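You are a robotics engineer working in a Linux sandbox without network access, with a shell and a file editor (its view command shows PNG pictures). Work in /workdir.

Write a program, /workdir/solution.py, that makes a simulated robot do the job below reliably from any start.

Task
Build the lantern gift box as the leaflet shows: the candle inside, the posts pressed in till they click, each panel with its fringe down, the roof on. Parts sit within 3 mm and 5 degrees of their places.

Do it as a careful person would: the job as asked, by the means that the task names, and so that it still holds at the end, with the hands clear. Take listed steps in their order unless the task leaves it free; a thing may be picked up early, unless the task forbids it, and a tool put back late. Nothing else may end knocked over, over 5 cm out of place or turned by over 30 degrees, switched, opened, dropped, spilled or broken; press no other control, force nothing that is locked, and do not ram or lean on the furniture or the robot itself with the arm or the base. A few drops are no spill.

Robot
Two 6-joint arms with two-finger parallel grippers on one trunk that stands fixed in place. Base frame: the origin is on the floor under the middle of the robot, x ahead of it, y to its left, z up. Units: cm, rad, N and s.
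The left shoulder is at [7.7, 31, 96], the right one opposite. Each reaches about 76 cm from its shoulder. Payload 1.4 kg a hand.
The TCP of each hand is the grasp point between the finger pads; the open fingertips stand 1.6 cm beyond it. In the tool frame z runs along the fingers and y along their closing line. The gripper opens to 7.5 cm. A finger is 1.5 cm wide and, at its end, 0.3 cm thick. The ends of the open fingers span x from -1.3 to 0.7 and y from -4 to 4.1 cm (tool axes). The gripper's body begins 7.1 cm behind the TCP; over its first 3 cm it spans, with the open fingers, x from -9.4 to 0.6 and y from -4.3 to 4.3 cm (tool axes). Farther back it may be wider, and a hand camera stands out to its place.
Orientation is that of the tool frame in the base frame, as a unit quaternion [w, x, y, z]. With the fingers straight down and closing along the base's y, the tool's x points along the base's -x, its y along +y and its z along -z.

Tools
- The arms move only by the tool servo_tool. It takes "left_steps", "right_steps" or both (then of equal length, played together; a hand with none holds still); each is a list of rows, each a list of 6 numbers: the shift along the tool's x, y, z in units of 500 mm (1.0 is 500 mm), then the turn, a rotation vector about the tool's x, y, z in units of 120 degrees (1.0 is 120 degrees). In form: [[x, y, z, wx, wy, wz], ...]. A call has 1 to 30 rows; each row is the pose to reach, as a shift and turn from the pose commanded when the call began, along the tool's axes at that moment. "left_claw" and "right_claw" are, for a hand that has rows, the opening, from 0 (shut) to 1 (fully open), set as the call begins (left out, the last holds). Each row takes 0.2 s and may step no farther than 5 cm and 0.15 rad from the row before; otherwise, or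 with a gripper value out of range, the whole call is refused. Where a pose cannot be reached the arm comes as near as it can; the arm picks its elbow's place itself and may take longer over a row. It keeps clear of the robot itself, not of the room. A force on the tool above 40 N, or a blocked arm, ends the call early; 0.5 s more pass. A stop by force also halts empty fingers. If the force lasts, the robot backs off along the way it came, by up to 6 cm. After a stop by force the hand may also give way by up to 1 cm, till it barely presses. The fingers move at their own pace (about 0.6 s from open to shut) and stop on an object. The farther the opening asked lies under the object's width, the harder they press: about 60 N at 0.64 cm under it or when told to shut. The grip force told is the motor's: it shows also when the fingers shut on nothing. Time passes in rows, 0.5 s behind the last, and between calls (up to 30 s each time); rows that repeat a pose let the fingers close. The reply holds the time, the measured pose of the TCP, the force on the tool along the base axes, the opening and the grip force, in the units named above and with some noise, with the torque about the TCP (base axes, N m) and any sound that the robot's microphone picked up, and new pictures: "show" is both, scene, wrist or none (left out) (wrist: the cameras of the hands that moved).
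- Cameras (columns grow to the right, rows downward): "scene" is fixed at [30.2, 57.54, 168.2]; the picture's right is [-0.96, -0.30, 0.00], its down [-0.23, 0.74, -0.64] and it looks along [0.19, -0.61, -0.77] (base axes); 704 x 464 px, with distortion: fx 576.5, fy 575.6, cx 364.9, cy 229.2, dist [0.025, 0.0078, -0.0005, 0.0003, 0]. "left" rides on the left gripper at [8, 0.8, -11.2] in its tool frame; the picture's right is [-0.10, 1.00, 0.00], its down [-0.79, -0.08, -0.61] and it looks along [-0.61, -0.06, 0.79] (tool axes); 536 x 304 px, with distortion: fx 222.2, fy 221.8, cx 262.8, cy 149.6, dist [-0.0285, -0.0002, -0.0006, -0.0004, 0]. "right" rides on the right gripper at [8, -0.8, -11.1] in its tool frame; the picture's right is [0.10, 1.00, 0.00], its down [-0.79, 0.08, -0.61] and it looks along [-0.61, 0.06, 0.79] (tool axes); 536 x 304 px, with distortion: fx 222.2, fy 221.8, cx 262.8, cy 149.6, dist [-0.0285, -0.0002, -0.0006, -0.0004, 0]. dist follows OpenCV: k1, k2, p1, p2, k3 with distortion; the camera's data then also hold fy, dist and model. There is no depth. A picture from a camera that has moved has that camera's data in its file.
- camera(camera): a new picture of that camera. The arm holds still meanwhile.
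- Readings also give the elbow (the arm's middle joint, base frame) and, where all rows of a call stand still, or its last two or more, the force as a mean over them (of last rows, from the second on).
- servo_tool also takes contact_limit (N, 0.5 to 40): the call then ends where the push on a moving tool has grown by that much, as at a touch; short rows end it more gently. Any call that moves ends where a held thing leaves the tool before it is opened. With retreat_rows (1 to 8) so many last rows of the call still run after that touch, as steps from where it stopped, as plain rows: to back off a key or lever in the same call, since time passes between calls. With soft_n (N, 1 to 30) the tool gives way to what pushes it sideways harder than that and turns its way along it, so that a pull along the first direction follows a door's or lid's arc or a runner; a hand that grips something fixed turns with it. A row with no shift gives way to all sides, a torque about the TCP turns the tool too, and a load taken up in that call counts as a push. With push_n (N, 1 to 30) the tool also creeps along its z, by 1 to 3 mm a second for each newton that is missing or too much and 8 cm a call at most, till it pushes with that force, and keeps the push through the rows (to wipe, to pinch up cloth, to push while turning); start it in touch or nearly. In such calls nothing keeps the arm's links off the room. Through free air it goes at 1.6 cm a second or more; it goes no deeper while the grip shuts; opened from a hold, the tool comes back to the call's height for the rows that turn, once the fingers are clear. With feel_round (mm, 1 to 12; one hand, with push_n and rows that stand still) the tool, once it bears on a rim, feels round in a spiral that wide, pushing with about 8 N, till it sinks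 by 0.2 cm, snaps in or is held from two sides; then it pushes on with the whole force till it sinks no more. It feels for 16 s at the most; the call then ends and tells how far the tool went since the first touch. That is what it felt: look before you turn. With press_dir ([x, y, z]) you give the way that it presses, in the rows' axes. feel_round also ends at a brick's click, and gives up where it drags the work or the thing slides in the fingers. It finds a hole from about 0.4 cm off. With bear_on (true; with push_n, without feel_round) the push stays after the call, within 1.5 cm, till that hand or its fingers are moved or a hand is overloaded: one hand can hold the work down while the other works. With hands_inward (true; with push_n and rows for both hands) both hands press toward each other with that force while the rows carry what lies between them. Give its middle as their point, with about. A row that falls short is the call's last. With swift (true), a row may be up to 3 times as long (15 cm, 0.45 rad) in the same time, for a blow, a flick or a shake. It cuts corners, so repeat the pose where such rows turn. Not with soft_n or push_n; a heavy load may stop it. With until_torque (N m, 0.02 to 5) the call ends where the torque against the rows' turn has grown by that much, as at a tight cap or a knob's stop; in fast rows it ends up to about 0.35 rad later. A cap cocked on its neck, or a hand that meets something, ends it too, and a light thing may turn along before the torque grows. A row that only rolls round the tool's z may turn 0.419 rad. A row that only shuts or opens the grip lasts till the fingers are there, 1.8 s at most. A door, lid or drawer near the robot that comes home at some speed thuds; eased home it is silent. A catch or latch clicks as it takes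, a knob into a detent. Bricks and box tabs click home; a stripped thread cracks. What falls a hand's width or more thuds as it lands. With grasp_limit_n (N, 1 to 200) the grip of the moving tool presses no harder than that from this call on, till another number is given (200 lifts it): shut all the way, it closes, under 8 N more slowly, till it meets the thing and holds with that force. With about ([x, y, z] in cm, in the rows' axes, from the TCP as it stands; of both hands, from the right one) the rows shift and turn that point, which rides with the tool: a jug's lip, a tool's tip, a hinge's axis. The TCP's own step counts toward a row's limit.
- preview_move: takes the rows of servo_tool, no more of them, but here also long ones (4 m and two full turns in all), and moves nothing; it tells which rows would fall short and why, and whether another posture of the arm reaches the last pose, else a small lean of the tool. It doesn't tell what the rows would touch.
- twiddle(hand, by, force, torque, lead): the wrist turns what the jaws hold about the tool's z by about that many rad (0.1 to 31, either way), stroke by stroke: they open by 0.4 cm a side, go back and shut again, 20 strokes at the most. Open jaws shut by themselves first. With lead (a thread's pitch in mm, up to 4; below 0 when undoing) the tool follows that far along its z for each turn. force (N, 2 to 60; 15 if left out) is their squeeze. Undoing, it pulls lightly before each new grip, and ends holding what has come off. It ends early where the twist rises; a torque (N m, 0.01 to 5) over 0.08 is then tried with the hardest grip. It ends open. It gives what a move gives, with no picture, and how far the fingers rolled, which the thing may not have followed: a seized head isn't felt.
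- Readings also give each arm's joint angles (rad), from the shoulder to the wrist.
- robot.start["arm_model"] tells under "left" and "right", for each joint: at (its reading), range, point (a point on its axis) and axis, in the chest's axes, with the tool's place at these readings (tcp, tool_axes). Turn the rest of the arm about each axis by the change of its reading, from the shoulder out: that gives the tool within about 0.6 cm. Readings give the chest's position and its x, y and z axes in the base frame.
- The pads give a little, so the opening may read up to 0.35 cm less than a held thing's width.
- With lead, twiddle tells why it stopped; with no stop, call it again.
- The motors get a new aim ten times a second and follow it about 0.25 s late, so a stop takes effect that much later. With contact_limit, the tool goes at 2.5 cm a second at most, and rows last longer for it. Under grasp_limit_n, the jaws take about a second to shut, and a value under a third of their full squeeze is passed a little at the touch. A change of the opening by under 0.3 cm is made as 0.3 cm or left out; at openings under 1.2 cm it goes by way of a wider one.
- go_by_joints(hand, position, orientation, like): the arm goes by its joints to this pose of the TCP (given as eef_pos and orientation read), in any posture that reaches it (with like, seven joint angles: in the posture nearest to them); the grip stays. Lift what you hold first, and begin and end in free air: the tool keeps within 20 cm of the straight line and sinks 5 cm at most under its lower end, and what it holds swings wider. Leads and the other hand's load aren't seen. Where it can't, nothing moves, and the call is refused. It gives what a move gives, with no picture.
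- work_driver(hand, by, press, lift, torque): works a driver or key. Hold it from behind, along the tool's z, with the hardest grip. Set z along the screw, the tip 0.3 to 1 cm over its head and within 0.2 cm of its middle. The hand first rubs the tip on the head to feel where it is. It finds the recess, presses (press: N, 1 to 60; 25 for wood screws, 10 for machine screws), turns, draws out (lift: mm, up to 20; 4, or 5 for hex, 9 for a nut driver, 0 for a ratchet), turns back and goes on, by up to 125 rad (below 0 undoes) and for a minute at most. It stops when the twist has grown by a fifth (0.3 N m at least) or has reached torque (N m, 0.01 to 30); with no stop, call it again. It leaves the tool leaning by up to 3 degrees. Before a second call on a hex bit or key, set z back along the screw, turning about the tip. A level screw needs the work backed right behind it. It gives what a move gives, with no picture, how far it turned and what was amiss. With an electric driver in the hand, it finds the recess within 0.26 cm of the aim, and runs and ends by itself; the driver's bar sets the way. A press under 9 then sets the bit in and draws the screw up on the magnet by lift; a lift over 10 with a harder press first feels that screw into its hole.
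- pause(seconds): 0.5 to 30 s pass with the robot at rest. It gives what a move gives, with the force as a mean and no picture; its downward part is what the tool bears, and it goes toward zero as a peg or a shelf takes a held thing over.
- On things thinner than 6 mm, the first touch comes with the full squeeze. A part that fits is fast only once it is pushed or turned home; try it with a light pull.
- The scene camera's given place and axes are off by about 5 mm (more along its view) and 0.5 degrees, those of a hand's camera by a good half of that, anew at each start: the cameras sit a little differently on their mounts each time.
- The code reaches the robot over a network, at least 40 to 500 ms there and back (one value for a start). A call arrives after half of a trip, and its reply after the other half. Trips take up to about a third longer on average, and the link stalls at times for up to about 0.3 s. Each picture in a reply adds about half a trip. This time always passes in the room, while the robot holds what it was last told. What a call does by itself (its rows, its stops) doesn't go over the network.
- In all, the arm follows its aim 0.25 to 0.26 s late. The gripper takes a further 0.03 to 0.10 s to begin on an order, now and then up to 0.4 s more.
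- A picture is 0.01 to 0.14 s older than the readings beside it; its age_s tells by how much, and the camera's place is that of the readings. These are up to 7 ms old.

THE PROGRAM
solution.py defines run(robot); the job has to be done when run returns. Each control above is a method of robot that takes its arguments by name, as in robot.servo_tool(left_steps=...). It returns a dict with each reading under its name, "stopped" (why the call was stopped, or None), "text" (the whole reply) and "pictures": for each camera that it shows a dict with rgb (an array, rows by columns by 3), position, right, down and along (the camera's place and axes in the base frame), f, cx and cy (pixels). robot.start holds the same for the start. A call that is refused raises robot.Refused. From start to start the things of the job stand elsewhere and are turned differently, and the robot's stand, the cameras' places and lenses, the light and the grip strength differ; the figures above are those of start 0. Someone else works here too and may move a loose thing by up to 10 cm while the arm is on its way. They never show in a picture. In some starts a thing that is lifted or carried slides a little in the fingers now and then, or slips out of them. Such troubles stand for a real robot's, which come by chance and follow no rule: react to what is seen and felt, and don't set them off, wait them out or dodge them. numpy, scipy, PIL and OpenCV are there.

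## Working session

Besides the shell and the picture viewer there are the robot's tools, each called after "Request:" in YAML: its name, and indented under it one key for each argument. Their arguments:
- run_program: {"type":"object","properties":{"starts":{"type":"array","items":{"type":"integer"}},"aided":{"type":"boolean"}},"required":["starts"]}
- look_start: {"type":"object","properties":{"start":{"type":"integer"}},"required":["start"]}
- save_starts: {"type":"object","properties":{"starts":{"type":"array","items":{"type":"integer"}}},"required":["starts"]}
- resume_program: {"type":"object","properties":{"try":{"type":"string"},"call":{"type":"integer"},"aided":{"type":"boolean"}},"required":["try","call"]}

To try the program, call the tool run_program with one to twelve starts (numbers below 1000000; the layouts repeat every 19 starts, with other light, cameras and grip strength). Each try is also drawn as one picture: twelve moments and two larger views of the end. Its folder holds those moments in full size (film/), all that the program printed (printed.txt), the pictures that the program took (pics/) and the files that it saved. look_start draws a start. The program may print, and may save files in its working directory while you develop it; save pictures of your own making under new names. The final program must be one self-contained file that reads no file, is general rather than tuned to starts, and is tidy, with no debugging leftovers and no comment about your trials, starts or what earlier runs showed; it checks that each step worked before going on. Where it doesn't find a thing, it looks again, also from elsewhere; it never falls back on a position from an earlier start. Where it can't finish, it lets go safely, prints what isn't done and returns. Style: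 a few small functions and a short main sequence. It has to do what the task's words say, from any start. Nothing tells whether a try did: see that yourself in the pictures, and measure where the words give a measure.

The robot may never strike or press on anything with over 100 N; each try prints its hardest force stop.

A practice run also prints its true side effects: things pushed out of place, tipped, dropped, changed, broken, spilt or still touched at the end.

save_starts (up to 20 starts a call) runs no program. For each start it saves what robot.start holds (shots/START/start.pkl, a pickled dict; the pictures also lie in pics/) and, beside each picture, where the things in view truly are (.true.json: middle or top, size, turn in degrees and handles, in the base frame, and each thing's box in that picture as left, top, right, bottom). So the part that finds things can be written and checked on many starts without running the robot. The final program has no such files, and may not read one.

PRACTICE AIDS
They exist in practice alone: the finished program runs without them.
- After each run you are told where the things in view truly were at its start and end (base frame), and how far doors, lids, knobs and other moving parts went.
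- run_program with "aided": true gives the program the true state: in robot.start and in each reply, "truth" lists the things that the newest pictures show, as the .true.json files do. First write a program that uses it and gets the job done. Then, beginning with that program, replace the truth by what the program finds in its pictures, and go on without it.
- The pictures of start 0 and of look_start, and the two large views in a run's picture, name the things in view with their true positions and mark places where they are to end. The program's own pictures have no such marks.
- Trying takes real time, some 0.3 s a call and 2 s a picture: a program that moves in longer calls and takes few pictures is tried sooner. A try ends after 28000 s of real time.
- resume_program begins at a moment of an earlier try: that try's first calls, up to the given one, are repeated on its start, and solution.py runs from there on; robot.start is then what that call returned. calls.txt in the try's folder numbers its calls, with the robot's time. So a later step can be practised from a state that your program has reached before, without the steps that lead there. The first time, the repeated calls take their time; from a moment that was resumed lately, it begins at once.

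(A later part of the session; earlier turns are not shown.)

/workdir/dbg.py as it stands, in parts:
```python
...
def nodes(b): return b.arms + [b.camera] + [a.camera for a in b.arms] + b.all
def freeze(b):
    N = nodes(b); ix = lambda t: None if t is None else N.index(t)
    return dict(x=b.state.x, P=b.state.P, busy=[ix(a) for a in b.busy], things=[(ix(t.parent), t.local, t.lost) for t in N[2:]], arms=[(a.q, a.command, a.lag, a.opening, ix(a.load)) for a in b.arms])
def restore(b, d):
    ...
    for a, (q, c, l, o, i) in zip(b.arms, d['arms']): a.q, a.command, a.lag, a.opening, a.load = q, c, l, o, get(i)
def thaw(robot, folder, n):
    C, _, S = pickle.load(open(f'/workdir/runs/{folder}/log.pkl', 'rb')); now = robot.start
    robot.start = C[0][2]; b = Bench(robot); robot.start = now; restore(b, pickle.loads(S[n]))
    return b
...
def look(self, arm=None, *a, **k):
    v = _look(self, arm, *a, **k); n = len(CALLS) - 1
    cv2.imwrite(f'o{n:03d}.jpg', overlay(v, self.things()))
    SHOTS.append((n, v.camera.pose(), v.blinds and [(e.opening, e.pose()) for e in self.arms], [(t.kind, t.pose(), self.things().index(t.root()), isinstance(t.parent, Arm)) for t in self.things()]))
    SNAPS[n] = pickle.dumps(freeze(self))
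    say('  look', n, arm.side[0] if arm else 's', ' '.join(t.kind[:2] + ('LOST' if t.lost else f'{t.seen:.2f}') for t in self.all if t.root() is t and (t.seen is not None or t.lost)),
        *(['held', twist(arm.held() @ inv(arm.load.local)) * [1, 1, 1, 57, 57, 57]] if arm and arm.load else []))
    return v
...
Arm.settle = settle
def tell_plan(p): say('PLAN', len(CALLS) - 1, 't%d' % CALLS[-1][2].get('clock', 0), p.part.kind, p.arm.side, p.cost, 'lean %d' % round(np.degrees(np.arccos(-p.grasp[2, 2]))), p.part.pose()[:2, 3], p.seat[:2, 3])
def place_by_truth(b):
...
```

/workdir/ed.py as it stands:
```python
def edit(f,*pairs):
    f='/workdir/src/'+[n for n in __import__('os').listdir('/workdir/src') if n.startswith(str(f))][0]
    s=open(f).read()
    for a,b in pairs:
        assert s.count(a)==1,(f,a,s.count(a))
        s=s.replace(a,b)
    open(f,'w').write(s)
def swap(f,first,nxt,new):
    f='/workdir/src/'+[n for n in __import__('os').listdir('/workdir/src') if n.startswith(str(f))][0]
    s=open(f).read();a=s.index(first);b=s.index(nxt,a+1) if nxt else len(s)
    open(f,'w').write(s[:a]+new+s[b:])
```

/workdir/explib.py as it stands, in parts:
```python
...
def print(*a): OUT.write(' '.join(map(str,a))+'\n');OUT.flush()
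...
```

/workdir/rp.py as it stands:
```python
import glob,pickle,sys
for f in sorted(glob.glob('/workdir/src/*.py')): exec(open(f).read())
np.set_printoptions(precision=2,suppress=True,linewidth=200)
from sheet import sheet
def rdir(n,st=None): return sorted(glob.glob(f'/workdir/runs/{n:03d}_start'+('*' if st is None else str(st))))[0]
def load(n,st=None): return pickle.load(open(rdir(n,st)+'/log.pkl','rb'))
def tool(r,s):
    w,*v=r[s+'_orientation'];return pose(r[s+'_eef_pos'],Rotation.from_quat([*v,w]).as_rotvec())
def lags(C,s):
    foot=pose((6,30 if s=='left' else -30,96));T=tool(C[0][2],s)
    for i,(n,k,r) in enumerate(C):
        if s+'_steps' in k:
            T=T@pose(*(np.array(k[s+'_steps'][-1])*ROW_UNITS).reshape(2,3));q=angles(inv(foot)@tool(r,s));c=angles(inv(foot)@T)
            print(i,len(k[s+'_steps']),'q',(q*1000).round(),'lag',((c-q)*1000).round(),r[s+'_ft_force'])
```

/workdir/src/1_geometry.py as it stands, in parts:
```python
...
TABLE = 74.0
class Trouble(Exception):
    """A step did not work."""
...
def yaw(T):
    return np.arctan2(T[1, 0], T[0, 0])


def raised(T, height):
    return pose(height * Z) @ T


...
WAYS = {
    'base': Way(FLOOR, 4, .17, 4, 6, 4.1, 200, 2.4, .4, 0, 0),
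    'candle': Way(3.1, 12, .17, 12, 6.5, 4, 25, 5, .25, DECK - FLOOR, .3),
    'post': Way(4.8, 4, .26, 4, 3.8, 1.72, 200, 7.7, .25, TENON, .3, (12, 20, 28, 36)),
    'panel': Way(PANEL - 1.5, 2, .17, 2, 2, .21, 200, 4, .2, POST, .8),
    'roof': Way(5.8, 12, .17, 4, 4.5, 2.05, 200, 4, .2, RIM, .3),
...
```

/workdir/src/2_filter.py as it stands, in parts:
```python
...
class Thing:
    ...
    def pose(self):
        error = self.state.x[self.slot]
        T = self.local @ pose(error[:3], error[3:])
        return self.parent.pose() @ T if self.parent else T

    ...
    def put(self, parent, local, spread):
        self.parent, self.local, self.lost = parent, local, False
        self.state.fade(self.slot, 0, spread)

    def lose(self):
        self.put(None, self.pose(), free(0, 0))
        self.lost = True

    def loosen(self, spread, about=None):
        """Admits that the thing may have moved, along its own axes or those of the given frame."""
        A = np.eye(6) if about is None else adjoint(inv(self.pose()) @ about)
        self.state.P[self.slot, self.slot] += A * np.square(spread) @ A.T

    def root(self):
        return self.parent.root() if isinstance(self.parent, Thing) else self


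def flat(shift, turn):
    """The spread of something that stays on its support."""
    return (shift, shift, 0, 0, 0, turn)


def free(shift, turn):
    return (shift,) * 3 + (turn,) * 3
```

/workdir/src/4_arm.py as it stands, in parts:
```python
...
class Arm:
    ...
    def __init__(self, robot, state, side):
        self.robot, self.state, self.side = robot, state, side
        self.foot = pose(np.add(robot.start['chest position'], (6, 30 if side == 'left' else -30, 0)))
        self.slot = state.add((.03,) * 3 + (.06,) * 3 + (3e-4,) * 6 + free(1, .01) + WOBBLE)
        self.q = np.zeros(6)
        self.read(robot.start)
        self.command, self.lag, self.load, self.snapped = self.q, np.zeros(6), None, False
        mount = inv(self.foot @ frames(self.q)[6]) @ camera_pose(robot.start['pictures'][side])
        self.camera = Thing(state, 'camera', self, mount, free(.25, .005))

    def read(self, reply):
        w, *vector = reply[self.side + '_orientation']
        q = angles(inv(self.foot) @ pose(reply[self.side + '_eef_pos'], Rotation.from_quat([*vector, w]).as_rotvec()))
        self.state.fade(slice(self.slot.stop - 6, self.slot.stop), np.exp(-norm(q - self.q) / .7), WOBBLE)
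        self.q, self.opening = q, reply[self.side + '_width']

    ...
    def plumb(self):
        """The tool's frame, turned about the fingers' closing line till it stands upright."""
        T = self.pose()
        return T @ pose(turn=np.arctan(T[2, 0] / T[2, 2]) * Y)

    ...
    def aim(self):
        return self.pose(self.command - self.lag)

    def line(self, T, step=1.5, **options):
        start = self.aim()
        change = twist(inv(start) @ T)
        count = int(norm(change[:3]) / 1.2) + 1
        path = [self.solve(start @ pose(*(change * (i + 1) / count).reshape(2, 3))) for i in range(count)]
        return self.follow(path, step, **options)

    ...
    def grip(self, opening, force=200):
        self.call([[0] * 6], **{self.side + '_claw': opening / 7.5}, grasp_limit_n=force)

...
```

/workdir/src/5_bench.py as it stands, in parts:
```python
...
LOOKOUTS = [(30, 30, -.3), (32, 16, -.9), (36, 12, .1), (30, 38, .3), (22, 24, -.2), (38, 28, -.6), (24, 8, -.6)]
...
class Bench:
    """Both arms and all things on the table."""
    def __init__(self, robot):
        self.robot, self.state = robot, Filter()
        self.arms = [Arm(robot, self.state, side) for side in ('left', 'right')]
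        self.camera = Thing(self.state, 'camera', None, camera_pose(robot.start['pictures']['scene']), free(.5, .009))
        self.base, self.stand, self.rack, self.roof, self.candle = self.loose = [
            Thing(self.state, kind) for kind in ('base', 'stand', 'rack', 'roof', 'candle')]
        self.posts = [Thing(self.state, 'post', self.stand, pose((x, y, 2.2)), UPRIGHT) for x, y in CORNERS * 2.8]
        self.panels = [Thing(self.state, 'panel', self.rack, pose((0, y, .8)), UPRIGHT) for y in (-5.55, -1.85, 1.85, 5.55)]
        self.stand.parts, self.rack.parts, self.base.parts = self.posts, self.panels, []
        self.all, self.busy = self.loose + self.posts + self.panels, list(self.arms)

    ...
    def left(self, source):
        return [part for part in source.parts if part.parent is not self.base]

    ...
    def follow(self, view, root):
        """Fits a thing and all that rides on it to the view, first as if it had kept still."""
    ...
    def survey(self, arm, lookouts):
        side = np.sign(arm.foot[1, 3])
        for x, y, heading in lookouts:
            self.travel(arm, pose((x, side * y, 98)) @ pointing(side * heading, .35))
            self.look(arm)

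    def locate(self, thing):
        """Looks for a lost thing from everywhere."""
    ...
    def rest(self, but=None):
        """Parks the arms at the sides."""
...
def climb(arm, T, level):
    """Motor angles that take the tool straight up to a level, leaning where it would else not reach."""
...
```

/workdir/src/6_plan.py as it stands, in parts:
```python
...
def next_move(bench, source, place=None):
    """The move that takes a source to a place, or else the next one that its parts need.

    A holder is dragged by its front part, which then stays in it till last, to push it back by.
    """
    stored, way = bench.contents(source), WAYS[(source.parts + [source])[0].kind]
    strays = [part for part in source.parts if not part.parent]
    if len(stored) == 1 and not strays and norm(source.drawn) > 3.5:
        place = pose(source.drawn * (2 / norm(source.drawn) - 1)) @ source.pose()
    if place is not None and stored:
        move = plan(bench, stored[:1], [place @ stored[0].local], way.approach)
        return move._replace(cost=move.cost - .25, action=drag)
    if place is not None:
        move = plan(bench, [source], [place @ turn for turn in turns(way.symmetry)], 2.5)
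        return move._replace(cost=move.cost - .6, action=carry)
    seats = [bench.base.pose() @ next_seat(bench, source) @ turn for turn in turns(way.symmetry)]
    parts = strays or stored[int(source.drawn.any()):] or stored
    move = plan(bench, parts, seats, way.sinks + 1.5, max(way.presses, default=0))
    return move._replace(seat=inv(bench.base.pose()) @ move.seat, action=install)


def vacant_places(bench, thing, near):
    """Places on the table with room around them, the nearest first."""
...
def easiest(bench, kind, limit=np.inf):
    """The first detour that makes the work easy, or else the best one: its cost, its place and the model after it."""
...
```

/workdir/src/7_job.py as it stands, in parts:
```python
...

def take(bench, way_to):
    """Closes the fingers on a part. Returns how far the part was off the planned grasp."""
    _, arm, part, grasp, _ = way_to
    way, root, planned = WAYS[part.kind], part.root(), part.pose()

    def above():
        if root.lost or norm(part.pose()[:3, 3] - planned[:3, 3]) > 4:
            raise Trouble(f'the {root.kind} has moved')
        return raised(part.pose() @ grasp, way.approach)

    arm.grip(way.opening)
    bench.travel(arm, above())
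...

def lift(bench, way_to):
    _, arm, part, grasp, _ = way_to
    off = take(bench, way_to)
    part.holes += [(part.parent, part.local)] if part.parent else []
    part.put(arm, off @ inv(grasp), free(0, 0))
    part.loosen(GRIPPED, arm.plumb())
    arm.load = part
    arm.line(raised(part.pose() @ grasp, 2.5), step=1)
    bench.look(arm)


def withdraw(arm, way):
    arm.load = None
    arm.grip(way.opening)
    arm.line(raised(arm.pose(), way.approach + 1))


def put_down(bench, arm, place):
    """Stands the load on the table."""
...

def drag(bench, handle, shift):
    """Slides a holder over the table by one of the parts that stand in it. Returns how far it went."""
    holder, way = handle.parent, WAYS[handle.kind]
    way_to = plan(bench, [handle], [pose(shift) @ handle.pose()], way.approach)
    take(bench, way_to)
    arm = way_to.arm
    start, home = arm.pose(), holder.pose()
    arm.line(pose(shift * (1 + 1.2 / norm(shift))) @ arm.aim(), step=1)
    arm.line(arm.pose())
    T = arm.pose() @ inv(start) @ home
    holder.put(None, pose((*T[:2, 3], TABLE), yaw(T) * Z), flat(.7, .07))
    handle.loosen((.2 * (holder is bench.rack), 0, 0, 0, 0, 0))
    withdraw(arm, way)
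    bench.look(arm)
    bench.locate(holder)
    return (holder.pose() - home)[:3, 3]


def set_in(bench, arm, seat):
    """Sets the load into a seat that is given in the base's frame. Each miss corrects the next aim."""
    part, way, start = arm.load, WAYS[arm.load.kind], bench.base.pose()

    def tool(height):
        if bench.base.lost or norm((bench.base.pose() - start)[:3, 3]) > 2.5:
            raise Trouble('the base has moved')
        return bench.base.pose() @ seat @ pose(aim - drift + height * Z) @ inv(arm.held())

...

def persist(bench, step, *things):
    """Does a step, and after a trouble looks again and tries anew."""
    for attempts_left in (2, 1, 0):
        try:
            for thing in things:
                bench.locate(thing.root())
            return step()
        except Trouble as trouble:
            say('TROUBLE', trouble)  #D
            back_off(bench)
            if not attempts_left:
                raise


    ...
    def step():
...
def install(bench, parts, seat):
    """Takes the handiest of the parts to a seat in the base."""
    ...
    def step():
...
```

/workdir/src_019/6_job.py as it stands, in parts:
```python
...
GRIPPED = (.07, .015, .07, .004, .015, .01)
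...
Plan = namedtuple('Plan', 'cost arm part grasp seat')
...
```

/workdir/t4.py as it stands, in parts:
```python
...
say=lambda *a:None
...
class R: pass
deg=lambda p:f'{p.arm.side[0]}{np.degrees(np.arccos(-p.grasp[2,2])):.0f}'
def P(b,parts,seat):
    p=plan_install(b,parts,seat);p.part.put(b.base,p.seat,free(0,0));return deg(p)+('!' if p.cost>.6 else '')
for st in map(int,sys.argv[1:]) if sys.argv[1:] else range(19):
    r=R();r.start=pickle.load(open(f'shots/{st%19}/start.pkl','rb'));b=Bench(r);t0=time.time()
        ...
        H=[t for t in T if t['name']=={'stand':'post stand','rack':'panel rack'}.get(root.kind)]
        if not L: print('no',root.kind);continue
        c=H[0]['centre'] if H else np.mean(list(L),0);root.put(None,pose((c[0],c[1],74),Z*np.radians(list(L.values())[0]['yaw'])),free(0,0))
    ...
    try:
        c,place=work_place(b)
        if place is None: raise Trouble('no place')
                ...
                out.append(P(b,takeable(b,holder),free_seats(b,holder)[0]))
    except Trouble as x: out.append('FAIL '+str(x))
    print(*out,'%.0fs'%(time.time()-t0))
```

```bash
cd /workdir && python3 - <<'E'
from ed import *
edit(5,("self.stand.parts, self.rack.parts, self.base.parts = self.posts, self.panels, []","self.stand.parts, self.rack.parts = self.posts, self.panels"),
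("if part.parent is not self.base]","if self.base not in (part, part.parent)]"))
edit(6,("WAYS[(source.parts + [source])[0].kind]","WAYS[source.parts[0].kind]"))
edit(4,("self.command, self.lag, self.load, self.snapped = self.q, np.zeros(6), None, False","self.command, self.lag, self.load, self.move, self.snapped = self.q, np.zeros(6), None, None, False"))
edit(7,("def take(bench, way_to):","def take(bench, move):"),
("""    _, arm, part, grasp, _ = way_to
    way, root""","""    arm, part, grasp = move.arm, move.part, move.grasp
    way, root"""))
swap(7,"def lift(","def withdraw(",'''def lift(bench, move):
    arm, part, off = move.arm, move.part, take(bench, move)
    part.holes += [(part.parent, part.local)] if part.parent else []
    part.put(arm, off @ inv(move.grasp), free(0, 0))
    part.loosen(GRIPPED, arm.plumb())
    arm.load, arm.move = part, move
    arm.line(raised(part.pose() @ move.grasp, 2.5), step=1)
    bench.look(arm)


''')
swap(7,"def drag(","def set_in(",'''def carry(bench, move):
    if not move.arm.load:
        lift(bench, move)
    put_down(bench, move.arm, move.seat)


def drag(bench, move):
    """Slides a holder over the table by one of the parts that stand in it."""
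    arm, handle, holder = move.arm, move.part, move.part.parent
    shift = (move.seat - handle.pose())[:3, 3]
    take(bench, move)
    start, home = arm.pose(), holder.pose()
    arm.line(pose(shift * (1 + 1.2 / norm(shift))) @ arm.aim(), step=1)
    arm.line(arm.pose())
    T = arm.pose() @ inv(start) @ home
    holder.put(None, pose((*T[:2, 3], TABLE), yaw(T) * Z), flat(.7, .07))
    handle.loosen((.2 * (holder is bench.rack), 0, 0, 0, 0, 0))
    withdraw(arm, WAYS[handle.kind])
    bench.look(arm)
    holder.drawn = holder.drawn + (holder.pose() - home)[:3, 3]


''')
swap(7,"def persist(",None,'''def install(bench, move):
    if not move.arm.load:
        lift(bench, move)
    set_in(bench, move.arm, move.seat)


def back_off(bench):
    """Takes the hands up and out of the way, and notes what has left them."""
    for arm in bench.arms:
        if arm.load and arm.opening < .4 * WAYS[arm.load.kind].width:
            arm.load.lose()
            arm.load = None
        if arm in bench.busy:
            if not arm.load:
                arm.grip(min(arm.opening + 1.5, 7.5))
            arm.follow(climb(arm, arm.pose(), min(arm.pose()[2, 3] + 9, 100)))
            bench.look(arm)


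def persist(bench, step):
    """Does a step, and after a trouble looks again and tries anew."""
    for attempts_left in (3, 2, 1, 0):
        try:
            return step()
        except Trouble as trouble:
            say('TROUBLE', trouble)  #D
            back_off(bench)
            if not attempts_left:
                raise


# ---------------------------------------------------------------- the job

def advance(bench, source):
    """Makes the next move with a source, or carries on with the one whose part is in the hand."""
    for thing in [bench.base, source] + source.parts:
        bench.locate(thing.root())
    begun = [arm.move for arm in bench.arms if arm.load]
    move = begun[0] if begun else next_move(bench, source, easiest(bench, source.kind)[1])
    tell_plan(move)  #D
    move.action(bench, move)


def finish(bench, source):
    """Brings the base to its work place, or installs the parts of another source."""
    for _ in range(len(source.parts) + 5):
        persist(bench, lambda: advance(bench, source))
        if not bench.left(source):
            return
    raise Trouble(f'the {source.kind} does not get within reach')


def build(bench):
    bench.rest()
    bench.look()
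    for arm in bench.arms:
        bench.survey(arm, LOOKOUTS[:3])
    for thing in bench.loose:
        bench.locate(thing)
    for kind in ('base', *ORDER):
        finish(bench, getattr(bench, kind))


def run(robot):
    bench = Bench(robot)
    try:
        build(bench)
    except (Trouble, robot.Refused) as trouble:
        missing = [part.kind for kind in ORDER for part in bench.left(getattr(bench, kind))]
        print(f'Stopped: {trouble}. Not done: {", ".join(missing)}.')
    for arm in bench.arms:
        with suppress(Trouble, robot.Refused):
            if arm.load:
                persist(bench, lambda: put_down(bench, arm, vacant_places(bench, arm.load, (40, arm.foot[1, 3]))[0]))
    with suppress(Trouble, robot.Refused):
        bench.rest()
    bench.look()  #D
''')
s=open('t4.py').read()
a=s.index("deg=lambda");b=s.index("for st in")
s=s[:a]+"deg=lambda p:f'{p.arm.side[0]}{np.degrees(np.arccos(-p.grasp[2,2])):.0f}'\n"+s[b:]
a=s.index("        c,place=work_place");b=s.index("    except Trouble")
s=s[:a]+'''        for kind in('base',*ORDER):
            src=getattr(b,kind);out+=['|']
            if src.lost: continue
            for _ in range(9):
                c,place,_=easiest(b,kind);p=next_move(b,src,place)
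                if p.action is install: p.part.put(b.base,p.seat,free(0,0));out.append(deg(p)+'!'*(p.cost>.6))
                else:
                    ch=p.seat@inv(p.part.pose());src.put(None,ch@src.pose(),free(0,0));src.drawn=src.drawn+ch[:3,3]
                    out.append(f'D{ch[:2,3].round().astype(int)}{deg(p)}' if p.action is drag else f'C{p.seat[:2,3].astype(int)}{deg(p)}'+(f' {c:.2f}' if kind=='base' else ''))
                if not b.left(src): break
'''+s[b:]
s=s.replace("        if not L: print('no',root.kind);continue","        if not L: root.put(None,pose((61.4,47.9,74)),free(0,0));continue")
open('t4.py','w').write(s)
s=open('dbg.py').read()
s=s.replace("p.part.pose()[:2, 3], p.seat[:2, 3])","p.action.__name__, p.part.pose()[:2, 3], p.seat[:2, 3])")
s=s.replace("def freeze(b):\n","def freeze(b):\n").replace("things=[(ix(t.parent), t.local, t.lost) for t in N[2:]]","more=[(t.drawn, [(ix(h), l) for h, l in t.holes]) for t in N[2:]], moves=[a.move and (ix(a.move.part), a.move.grasp, a.move.seat, a.move.action.__name__) for a in b.arms], things=[(ix(t.parent), t.local, t.lost) for t in N[2:]]")
s=s.replace("def thaw(","""    for t, (drawn, holes) in zip(N[2:], d.get('more', [])): t.drawn, t.holes = drawn, [(get(h), l) for h, l in holes]
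    for a, m in zip(b.arms, d.get('moves', [])): a.move = m and Plan(0, a, get(m[0]), m[1], m[2], globals()[m[3]])
def thaw(""")
open('dbg.py','w').write(s)
E
cat brief.sh; (timeout 560 python3 -u t4.py $(seq 0 18) > v/p1.txt 2>&1 &  timeout 560 python3 -u t4.py 100 101 102 105 108 110 116 122 123 128 131 135 137 138 139 > v/p2.txt 2>&1; wait); cat v/p1.txt v/p2.txt | cut -c1-200
```

```text
#!/bin/bash
# brief.sh run : one line per part
for d in /workdir/runs/*${1}_start${2:-*}; do echo "== $(basename $d)"; awk '/^PLAN/{if(l)print l; l=$2" "$3" "$4" "substr($5,1,1)" l"$8":"} /hover/{l=l" H"} /felt/{l=l"f"} /press/{l=l"p"} /left at/{l=l" ok "$NF} /TROUBLE|SHIFT.*[1-9]|Error|^calls|held thing|passed its/{if(l)print l; l=""; print substr($0,1,130)} END{print l}' $d/out.txt | paste -sd'|' ; done
Traceback (most recent call last):
  File "/workdir/t4.py", line 30, in <module>
    if p.action is install: p.part.put(b.base,p.seat,free(0,0));out.append(deg(p)+'!'*(p.cost>.6))
                                                                                  ~~~^^~~~~~~~~~~
TypeError: can't multiply sequence by non-int of type 'numpy.bool'
Traceback (most recent call last):
  File "/workdir/t4.py", line 30, in <module>
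    if p.action is install: p.part.put(b.base,p.seat,free(0,0));out.append(deg(p)+'!'*(p.cost>.6))
                                                                                  ~~~^^~~~~~~~~~~
TypeError: can't multiply sequence by non-int of type 'numpy.bool'
```

```bash
cd /workdir; ls; wc -l src/*; cat mk.sh; cat t4.py
```

```text
a.py
ba.py
brief.sh
crop.py
dbg.py
dev.py
dry.py
e.py
e_full.py
ed.py
ev.py
explib.py
fr.py
ka.py
kin.py
lg.py
mk.sh
pics
raw.py
reach.py
replay.py
rp.py
runs
sheet.py
shots
show.sh
solution.py
src
src_015
src_018
src_019
src_old
start0
t1.py
t10.py
t2.py
t3.py
t4.py
t5.py
t6.py
t7.py
t8.py
t9.py
tab.py
tx.py
v
vis0.py
  142 src/1_geometry.py
   70 src/2_filter.py
  224 src/3_vision.py
  204 src/4_arm.py
  181 src/5_bench.py
  142 src/6_plan.py
  222 src/7_job.py
 1185 total
#!/bin/bash
# mk.sh [experiment.py] : builds solution.py with the debug wrapper; mk.sh final : without
cd /workdir
if [ "$1" = final ]; then cat src/*.py | grep -v '#D$' > solution.py; else cat src/*.py $1 dbg.py > solution.py; fi
exec(open('rp.py').read())
import json,time,os
say=lambda *a:None
NAMES = dict(base='lantern base', stand='lantern post', rack='lantern panel', roof='lantern roof', candle='battery candle')
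class R: pass
deg=lambda p:f'{p.arm.side[0]}{np.degrees(np.arccos(-p.grasp[2,2])):.0f}'
for st in map(int,sys.argv[1:]) if sys.argv[1:] else range(19):
    r=R();r.start=pickle.load(open(f'shots/{st%19}/start.pkl','rb'));b=Bench(r);t0=time.time()
    T=sum([json.load(open(f))['things'] for f in glob.glob(f'shots/{st%19}/pics/*.true.json')],[])
    for root in b.loose:
        L={tuple(t['centre']):t for t in T if t['name']==NAMES[root.kind]}
        H=[t for t in T if t['name']=={'stand':'post stand','rack':'panel rack'}.get(root.kind)]
        if not L: root.put(None,pose((61.4,47.9,74)),free(0,0));continue
        c=H[0]['centre'] if H else np.mean(list(L),0);root.put(None,pose((c[0],c[1],74),Z*np.radians(list(L.values())[0]['yaw'])),free(0,0))
    out=[f'{st:2d}']
    if st>=100:
        rng=np.random.default_rng(st)
        RG=dict(base=(36,68,-8,24,180,0,8.2),stand=(38,64,-26,3,30,-90,6.3),rack=(41,60,12,32,35,-90,7.6),roof=(34,66,-45,-5,180,0,8.5),candle=(33,68,-12,48,180,0,3))
        while True:
            Q={k:(rng.uniform(*v[:2]),rng.uniform(*v[2:4]),np.radians(v[5]+rng.uniform(-v[4],v[4]))) for k,v in RG.items()}
            if all(np.hypot(Q[a][0]-Q[c][0],Q[a][1]-Q[c][1])>RG[a][6]+RG[c][6]+1.2 for a in Q for c in Q if a<c): break
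        for root in b.loose: x,y,a=Q[root.kind];root.put(None,pose((x,y,74),Z*a),free(0,0))
        out+=[' '.join(f'{k[:2]}{v[0]:.0f},{v[1]:.0f}' for k,v in Q.items()),'>']
    try:
        for kind in('base',*ORDER):
            src=getattr(b,kind);out+=['|']
            if src.lost: continue
            for _ in range(9):
                c,place,_=easiest(b,kind);p=next_move(b,src,place)
                if p.action is install: p.part.put(b.base,p.seat,free(0,0));out.append(deg(p)+'!'*(p.cost>.6))
                else:
                    ch=p.seat@inv(p.part.pose());src.put(None,ch@src.pose(),free(0,0));src.drawn=src.drawn+ch[:3,3]
                    out.append(f'D{ch[:2,3].round().astype(int)}{deg(p)}' if p.action is drag else f'C{p.seat[:2,3].astype(int)}{deg(p)}'+(f' {c:.2f}' if kind=='base' else ''))
                if not b.left(src): break
    except Trouble as x: out.append('FAIL '+str(x))
    print(*out,'%.0fs'%(time.time()-t0))
```

```bash
cd /workdir; cat src/1_geometry.py src/2_filter.py
```

```text
"""Builds the lantern gift box: candle, four posts, four panels, roof.

One Kalman filter holds the places of all things and the errors of both arms and all cameras.
It is fed with the edges of known shapes in the pictures. Units: cm, rad, N.
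"""
from collections import namedtuple
from contextlib import suppress
from copy import deepcopy
from functools import lru_cache
from itertools import product

import cv2
import numpy as np
from numpy.linalg import inv, norm
from scipy.spatial import ConvexHull
from scipy.spatial.transform import Rotation

X, Y, Z = np.eye(3)
QUARTER = np.pi / 2
TABLE = 74.0


class Trouble(Exception):
    """A step did not work."""


# ---------------------------------------------------------------- frames

def pose(shift=(0, 0, 0), turn=(0, 0, 0)):
    T = np.eye(4)
    T[:3, :3] = cv2.Rodrigues(np.array(turn, float))[0]
    T[:3, 3] = shift
    return T


def twist(T):
    return np.r_[T[:3, 3], Rotation.from_matrix(T[:3, :3]).as_rotvec()]


def moved(T, points):
    return points @ T[:3, :3].T + T[:3, 3]


def adjoint(T):
    R = T[:3, :3]
    return np.block([[R, np.cross(T[:3, 3], R.T).T], [0 * R, R]])


def yaw(T):
    return np.arctan2(T[1, 0], T[0, 0])


def raised(T, height):
    return pose(height * Z) @ T


def turns(count, whole=2 * np.pi):
    return [pose(turn=whole * k / count * Z) for k in range(count)]


def grid(xs, ys):
    return np.array([(x, y, 0) for x in xs for y in ys])


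# ---------------------------------------------------------------- shapes

BLUE, RED, MAROON, DARK, WOOD, GOLD, CREAM, BROWN, WAX, IVORY, HAND = range(11)
TINT = np.array([[.50, .62, .76], [.62, .11, .15], [.26, .04, .07], [.09, .06, .07], [.66, .56, .42],
                 [.62, .48, .17], [.53, .45, .33], [.31, .20, .12], [.68, .67, .62], [.72, .66, .53], [0, 0, 0]])
LATITUDE = np.array([.08, .6, .6, .5, .14, .4, .2, .2, .1, .2, 1])
CORNERS = np.array([(1, 1), (-1, 1), (-1, -1), (1, -1)])


class Solid:
    """The convex body between two rings of corners, with points along its edges."""

    def __init__(self, lower, upper, top, side=None):
        self.corners = np.vstack([lower, upper])
        self.planes = np.unique(ConvexHull(self.corners).equations.round(6), axis=0)
        self.colours = np.where(self.planes[:, 2] > .5, top, top if side is None else side)
        starts = np.vstack([lower, upper, lower])
        spans = np.vstack([np.roll(lower, 1, 0), np.roll(upper, 1, 0), upper]) - starts
        self.outline = np.array([[*(start + span * (i + 1) / (n + 1)), *span / norm(span)]
                                 for start, span in zip(starts, spans)
                                 for n in [int(norm(span) / .33) + (.25 < norm(span) < .33) * 2] for i in range(n)])


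def distance(points, solids):
    """How far the nearest of the points is from the solids."""
    return min((points @ solid.planes[:, :3].T + solid.planes[:, 3]).max(1).min(initial=9) for solid in solids)


def ring(wide, deep, z, at=(0, 0)):
    return np.c_[CORNERS * (wide, deep) / 2 + at, [z] * 4]


def circle(radius, z):
    angles = np.arange(16) * np.pi / 8
    return np.c_[radius * np.cos(angles), radius * np.sin(angles), [z] * 16]


def box(wide, deep, low, high, *colours, at=(0, 0)):
    return Solid(ring(wide, deep, low, at), ring(wide, deep, high, at), *colours)


def taper(low_width, low, high_width, high, colour):
    return Solid(ring(low_width, low_width, low), ring(high_width, high_width, high), colour)


def turned(colour, *profile):
    """A round body with these pairs of radius and height."""
    return [Solid(circle(*lower), circle(*upper), colour) for lower, upper in zip(profile, profile[1:])]


DECK, FLOOR, SOCKET, POST, TENON, PANEL, RIM = 2.4, 1.6, 4.6, 10.0, 1.4, 9.7, .8
WALLS = [((4.1, 12.56), (s * 4.23, 0)) for s in (1, -1)] + [((12.56, 4.1), (0, s * 4.23)) for s in (1, -1)]
SLOPES = [((7, .96), (5, 1.5)), ((5, 1.5), (3, 2.45)), ((3, 2.45), (1.3, 3.95))]
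SHAPES = {
    'base': [box(13.58, 13.58, .32, .98, DARK), box(4.4, 4.4, .98, FLOOR, GOLD),
             *[box(*size, .98, DECK, RED, MAROON, at=at) for size, at in WALLS],
             *[box(1.22, 1.22, 2.3, DECK + .005, DARK, at=at) for at in CORNERS * SOCKET]],
    'stand': [box(10, 10, 0, 2.2, WOOD)],
    'rack': [box(10, 13.9, 0, 2.4, BROWN)],
    'candle': turned(WAX, (1.66, 0), (2.05, .4), (2.05, 3.7)) + turned(GOLD, (.3, 3.4), (.5, 4.3), (.1, 5.6)),
    'post': [box(1.8, 1.8, 0, POST - .15, DARK), box(1.07, 1.07, .15 - TENON, 0, WOOD)],
    'panel': [box(8.1, .3, 0, PANEL, IVORY, CREAM)],
    'roof': [box(12.4, 12.4, 0, RIM, DARK), box(14, 14, RIM, .96, RED),
             *[taper(2 * a, low, 2 * b, high, RED) for (a, low), (b, high) in SLOPES],
             *[Solid(*[ring(.22, .22, z + .07, corner * (a - .1)) for a, z in slope], GOLD)
               for corner, slope in product(CORNERS, SLOPES)],
             *turned(GOLD, (.9, 4.2), (.6, 4.95), (1.05, 5), (1.05, 6.5), (.4, 7))],
}
PERIOD = {'base': QUARTER, 'stand': QUARTER, 'rack': np.pi, 'candle': .3, 'post': QUARTER, 'panel': np.pi, 'roof': QUARTER}

Way = namedtuple('Way', 'grip headings lean symmetry opening width squeeze approach tolerance sinks entered presses', defaults=[()])
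WAYS = {
    'base': Way(FLOOR, 4, .17, 4, 6, 4.1, 200, 2.4, .4, 0, 0),
    'candle': Way(3.1, 12, .17, 12, 6.5, 4, 25, 5, .25, DECK - FLOOR, .3),
    'post': Way(4.8, 4, .26, 4, 3.8, 1.72, 200, 7.7, .25, TENON, .3, (12, 20, 28, 36)),
    'panel': Way(PANEL - 1.5, 2, .17, 2, 2, .21, 200, 4, .2, POST, .8),
    'roof': Way(5.8, 12, .17, 4, 4.5, 2.05, 200, 4, .2, RIM, .3),
}


# ---------------------------------------------------------------- the filter and what it tracks

class Filter:
    """The errors of all frames, with their covariance."""

    def __init__(self):
        self.x, self.P = np.zeros(0), np.zeros((0, 0))

    def add(self, spread):
        first = len(self.x)
        self.x, self.P = np.pad(self.x, (0, len(spread))), np.pad(self.P, (0, len(spread)))
        self.P[first:, first:] = np.diag(np.square(spread))
        return slice(first, len(self.x))

    def fade(self, slot, keep, spread):
        self.x[slot] *= keep
        self.P[slot] *= keep
        self.P[:, slot] *= keep
        self.P[slot, slot] += (1 - keep ** 2) * np.diag(np.square(spread))


class Thing:
    """A frame that stands in the room or rides on another one."""

    def __init__(self, state, kind, parent=None, local=None, spread=(0,) * 6):
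        self.state, self.kind, self.parent, self.local = state, kind, parent, local
        self.slot = state.add(spread)
        self.solids = SHAPES.get(kind, [])
        self.outline = np.vstack([np.zeros((0, 6))] + [solid.outline for solid in self.solids])
        self.foot = np.array([corner for solid in self.solids[:1] for corner in solid.corners[:len(solid.corners) // 2]])
        self.match = self.seen = None
        self.parts, self.holes, self.bad_grasps, self.drawn = [self], [], [], 0 * Z
        self.lost = local is None

    def pose(self):
        error = self.state.x[self.slot]
        T = self.local @ pose(error[:3], error[3:])
        return self.parent.pose() @ T if self.parent else T

    def jacobian(self):
        J = self.parent.jacobian() if self.parent else np.zeros((6, len(self.state.x)))
        J[:, self.slot] = adjoint(self.pose())
        return J

    def put(self, parent, local, spread):
        self.parent, self.local, self.lost = parent, local, False
        self.state.fade(self.slot, 0, spread)

    def lose(self):
        self.put(None, self.pose(), free(0, 0))
        self.lost = True

    def loosen(self, spread, about=None):
        """Admits that the thing may have moved, along its own axes or those of the given frame."""
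        A = np.eye(6) if about is None else adjoint(inv(self.pose()) @ about)
        self.state.P[self.slot, self.slot] += A * np.square(spread) @ A.T

    def root(self):
        return self.parent.root() if isinstance(self.parent, Thing) else self


def flat(shift, turn):
    """The spread of something that stays on its support."""
    return (shift, shift, 0, 0, 0, turn)


def free(shift, turn):
    return (shift,) * 3 + (turn,) * 3
```

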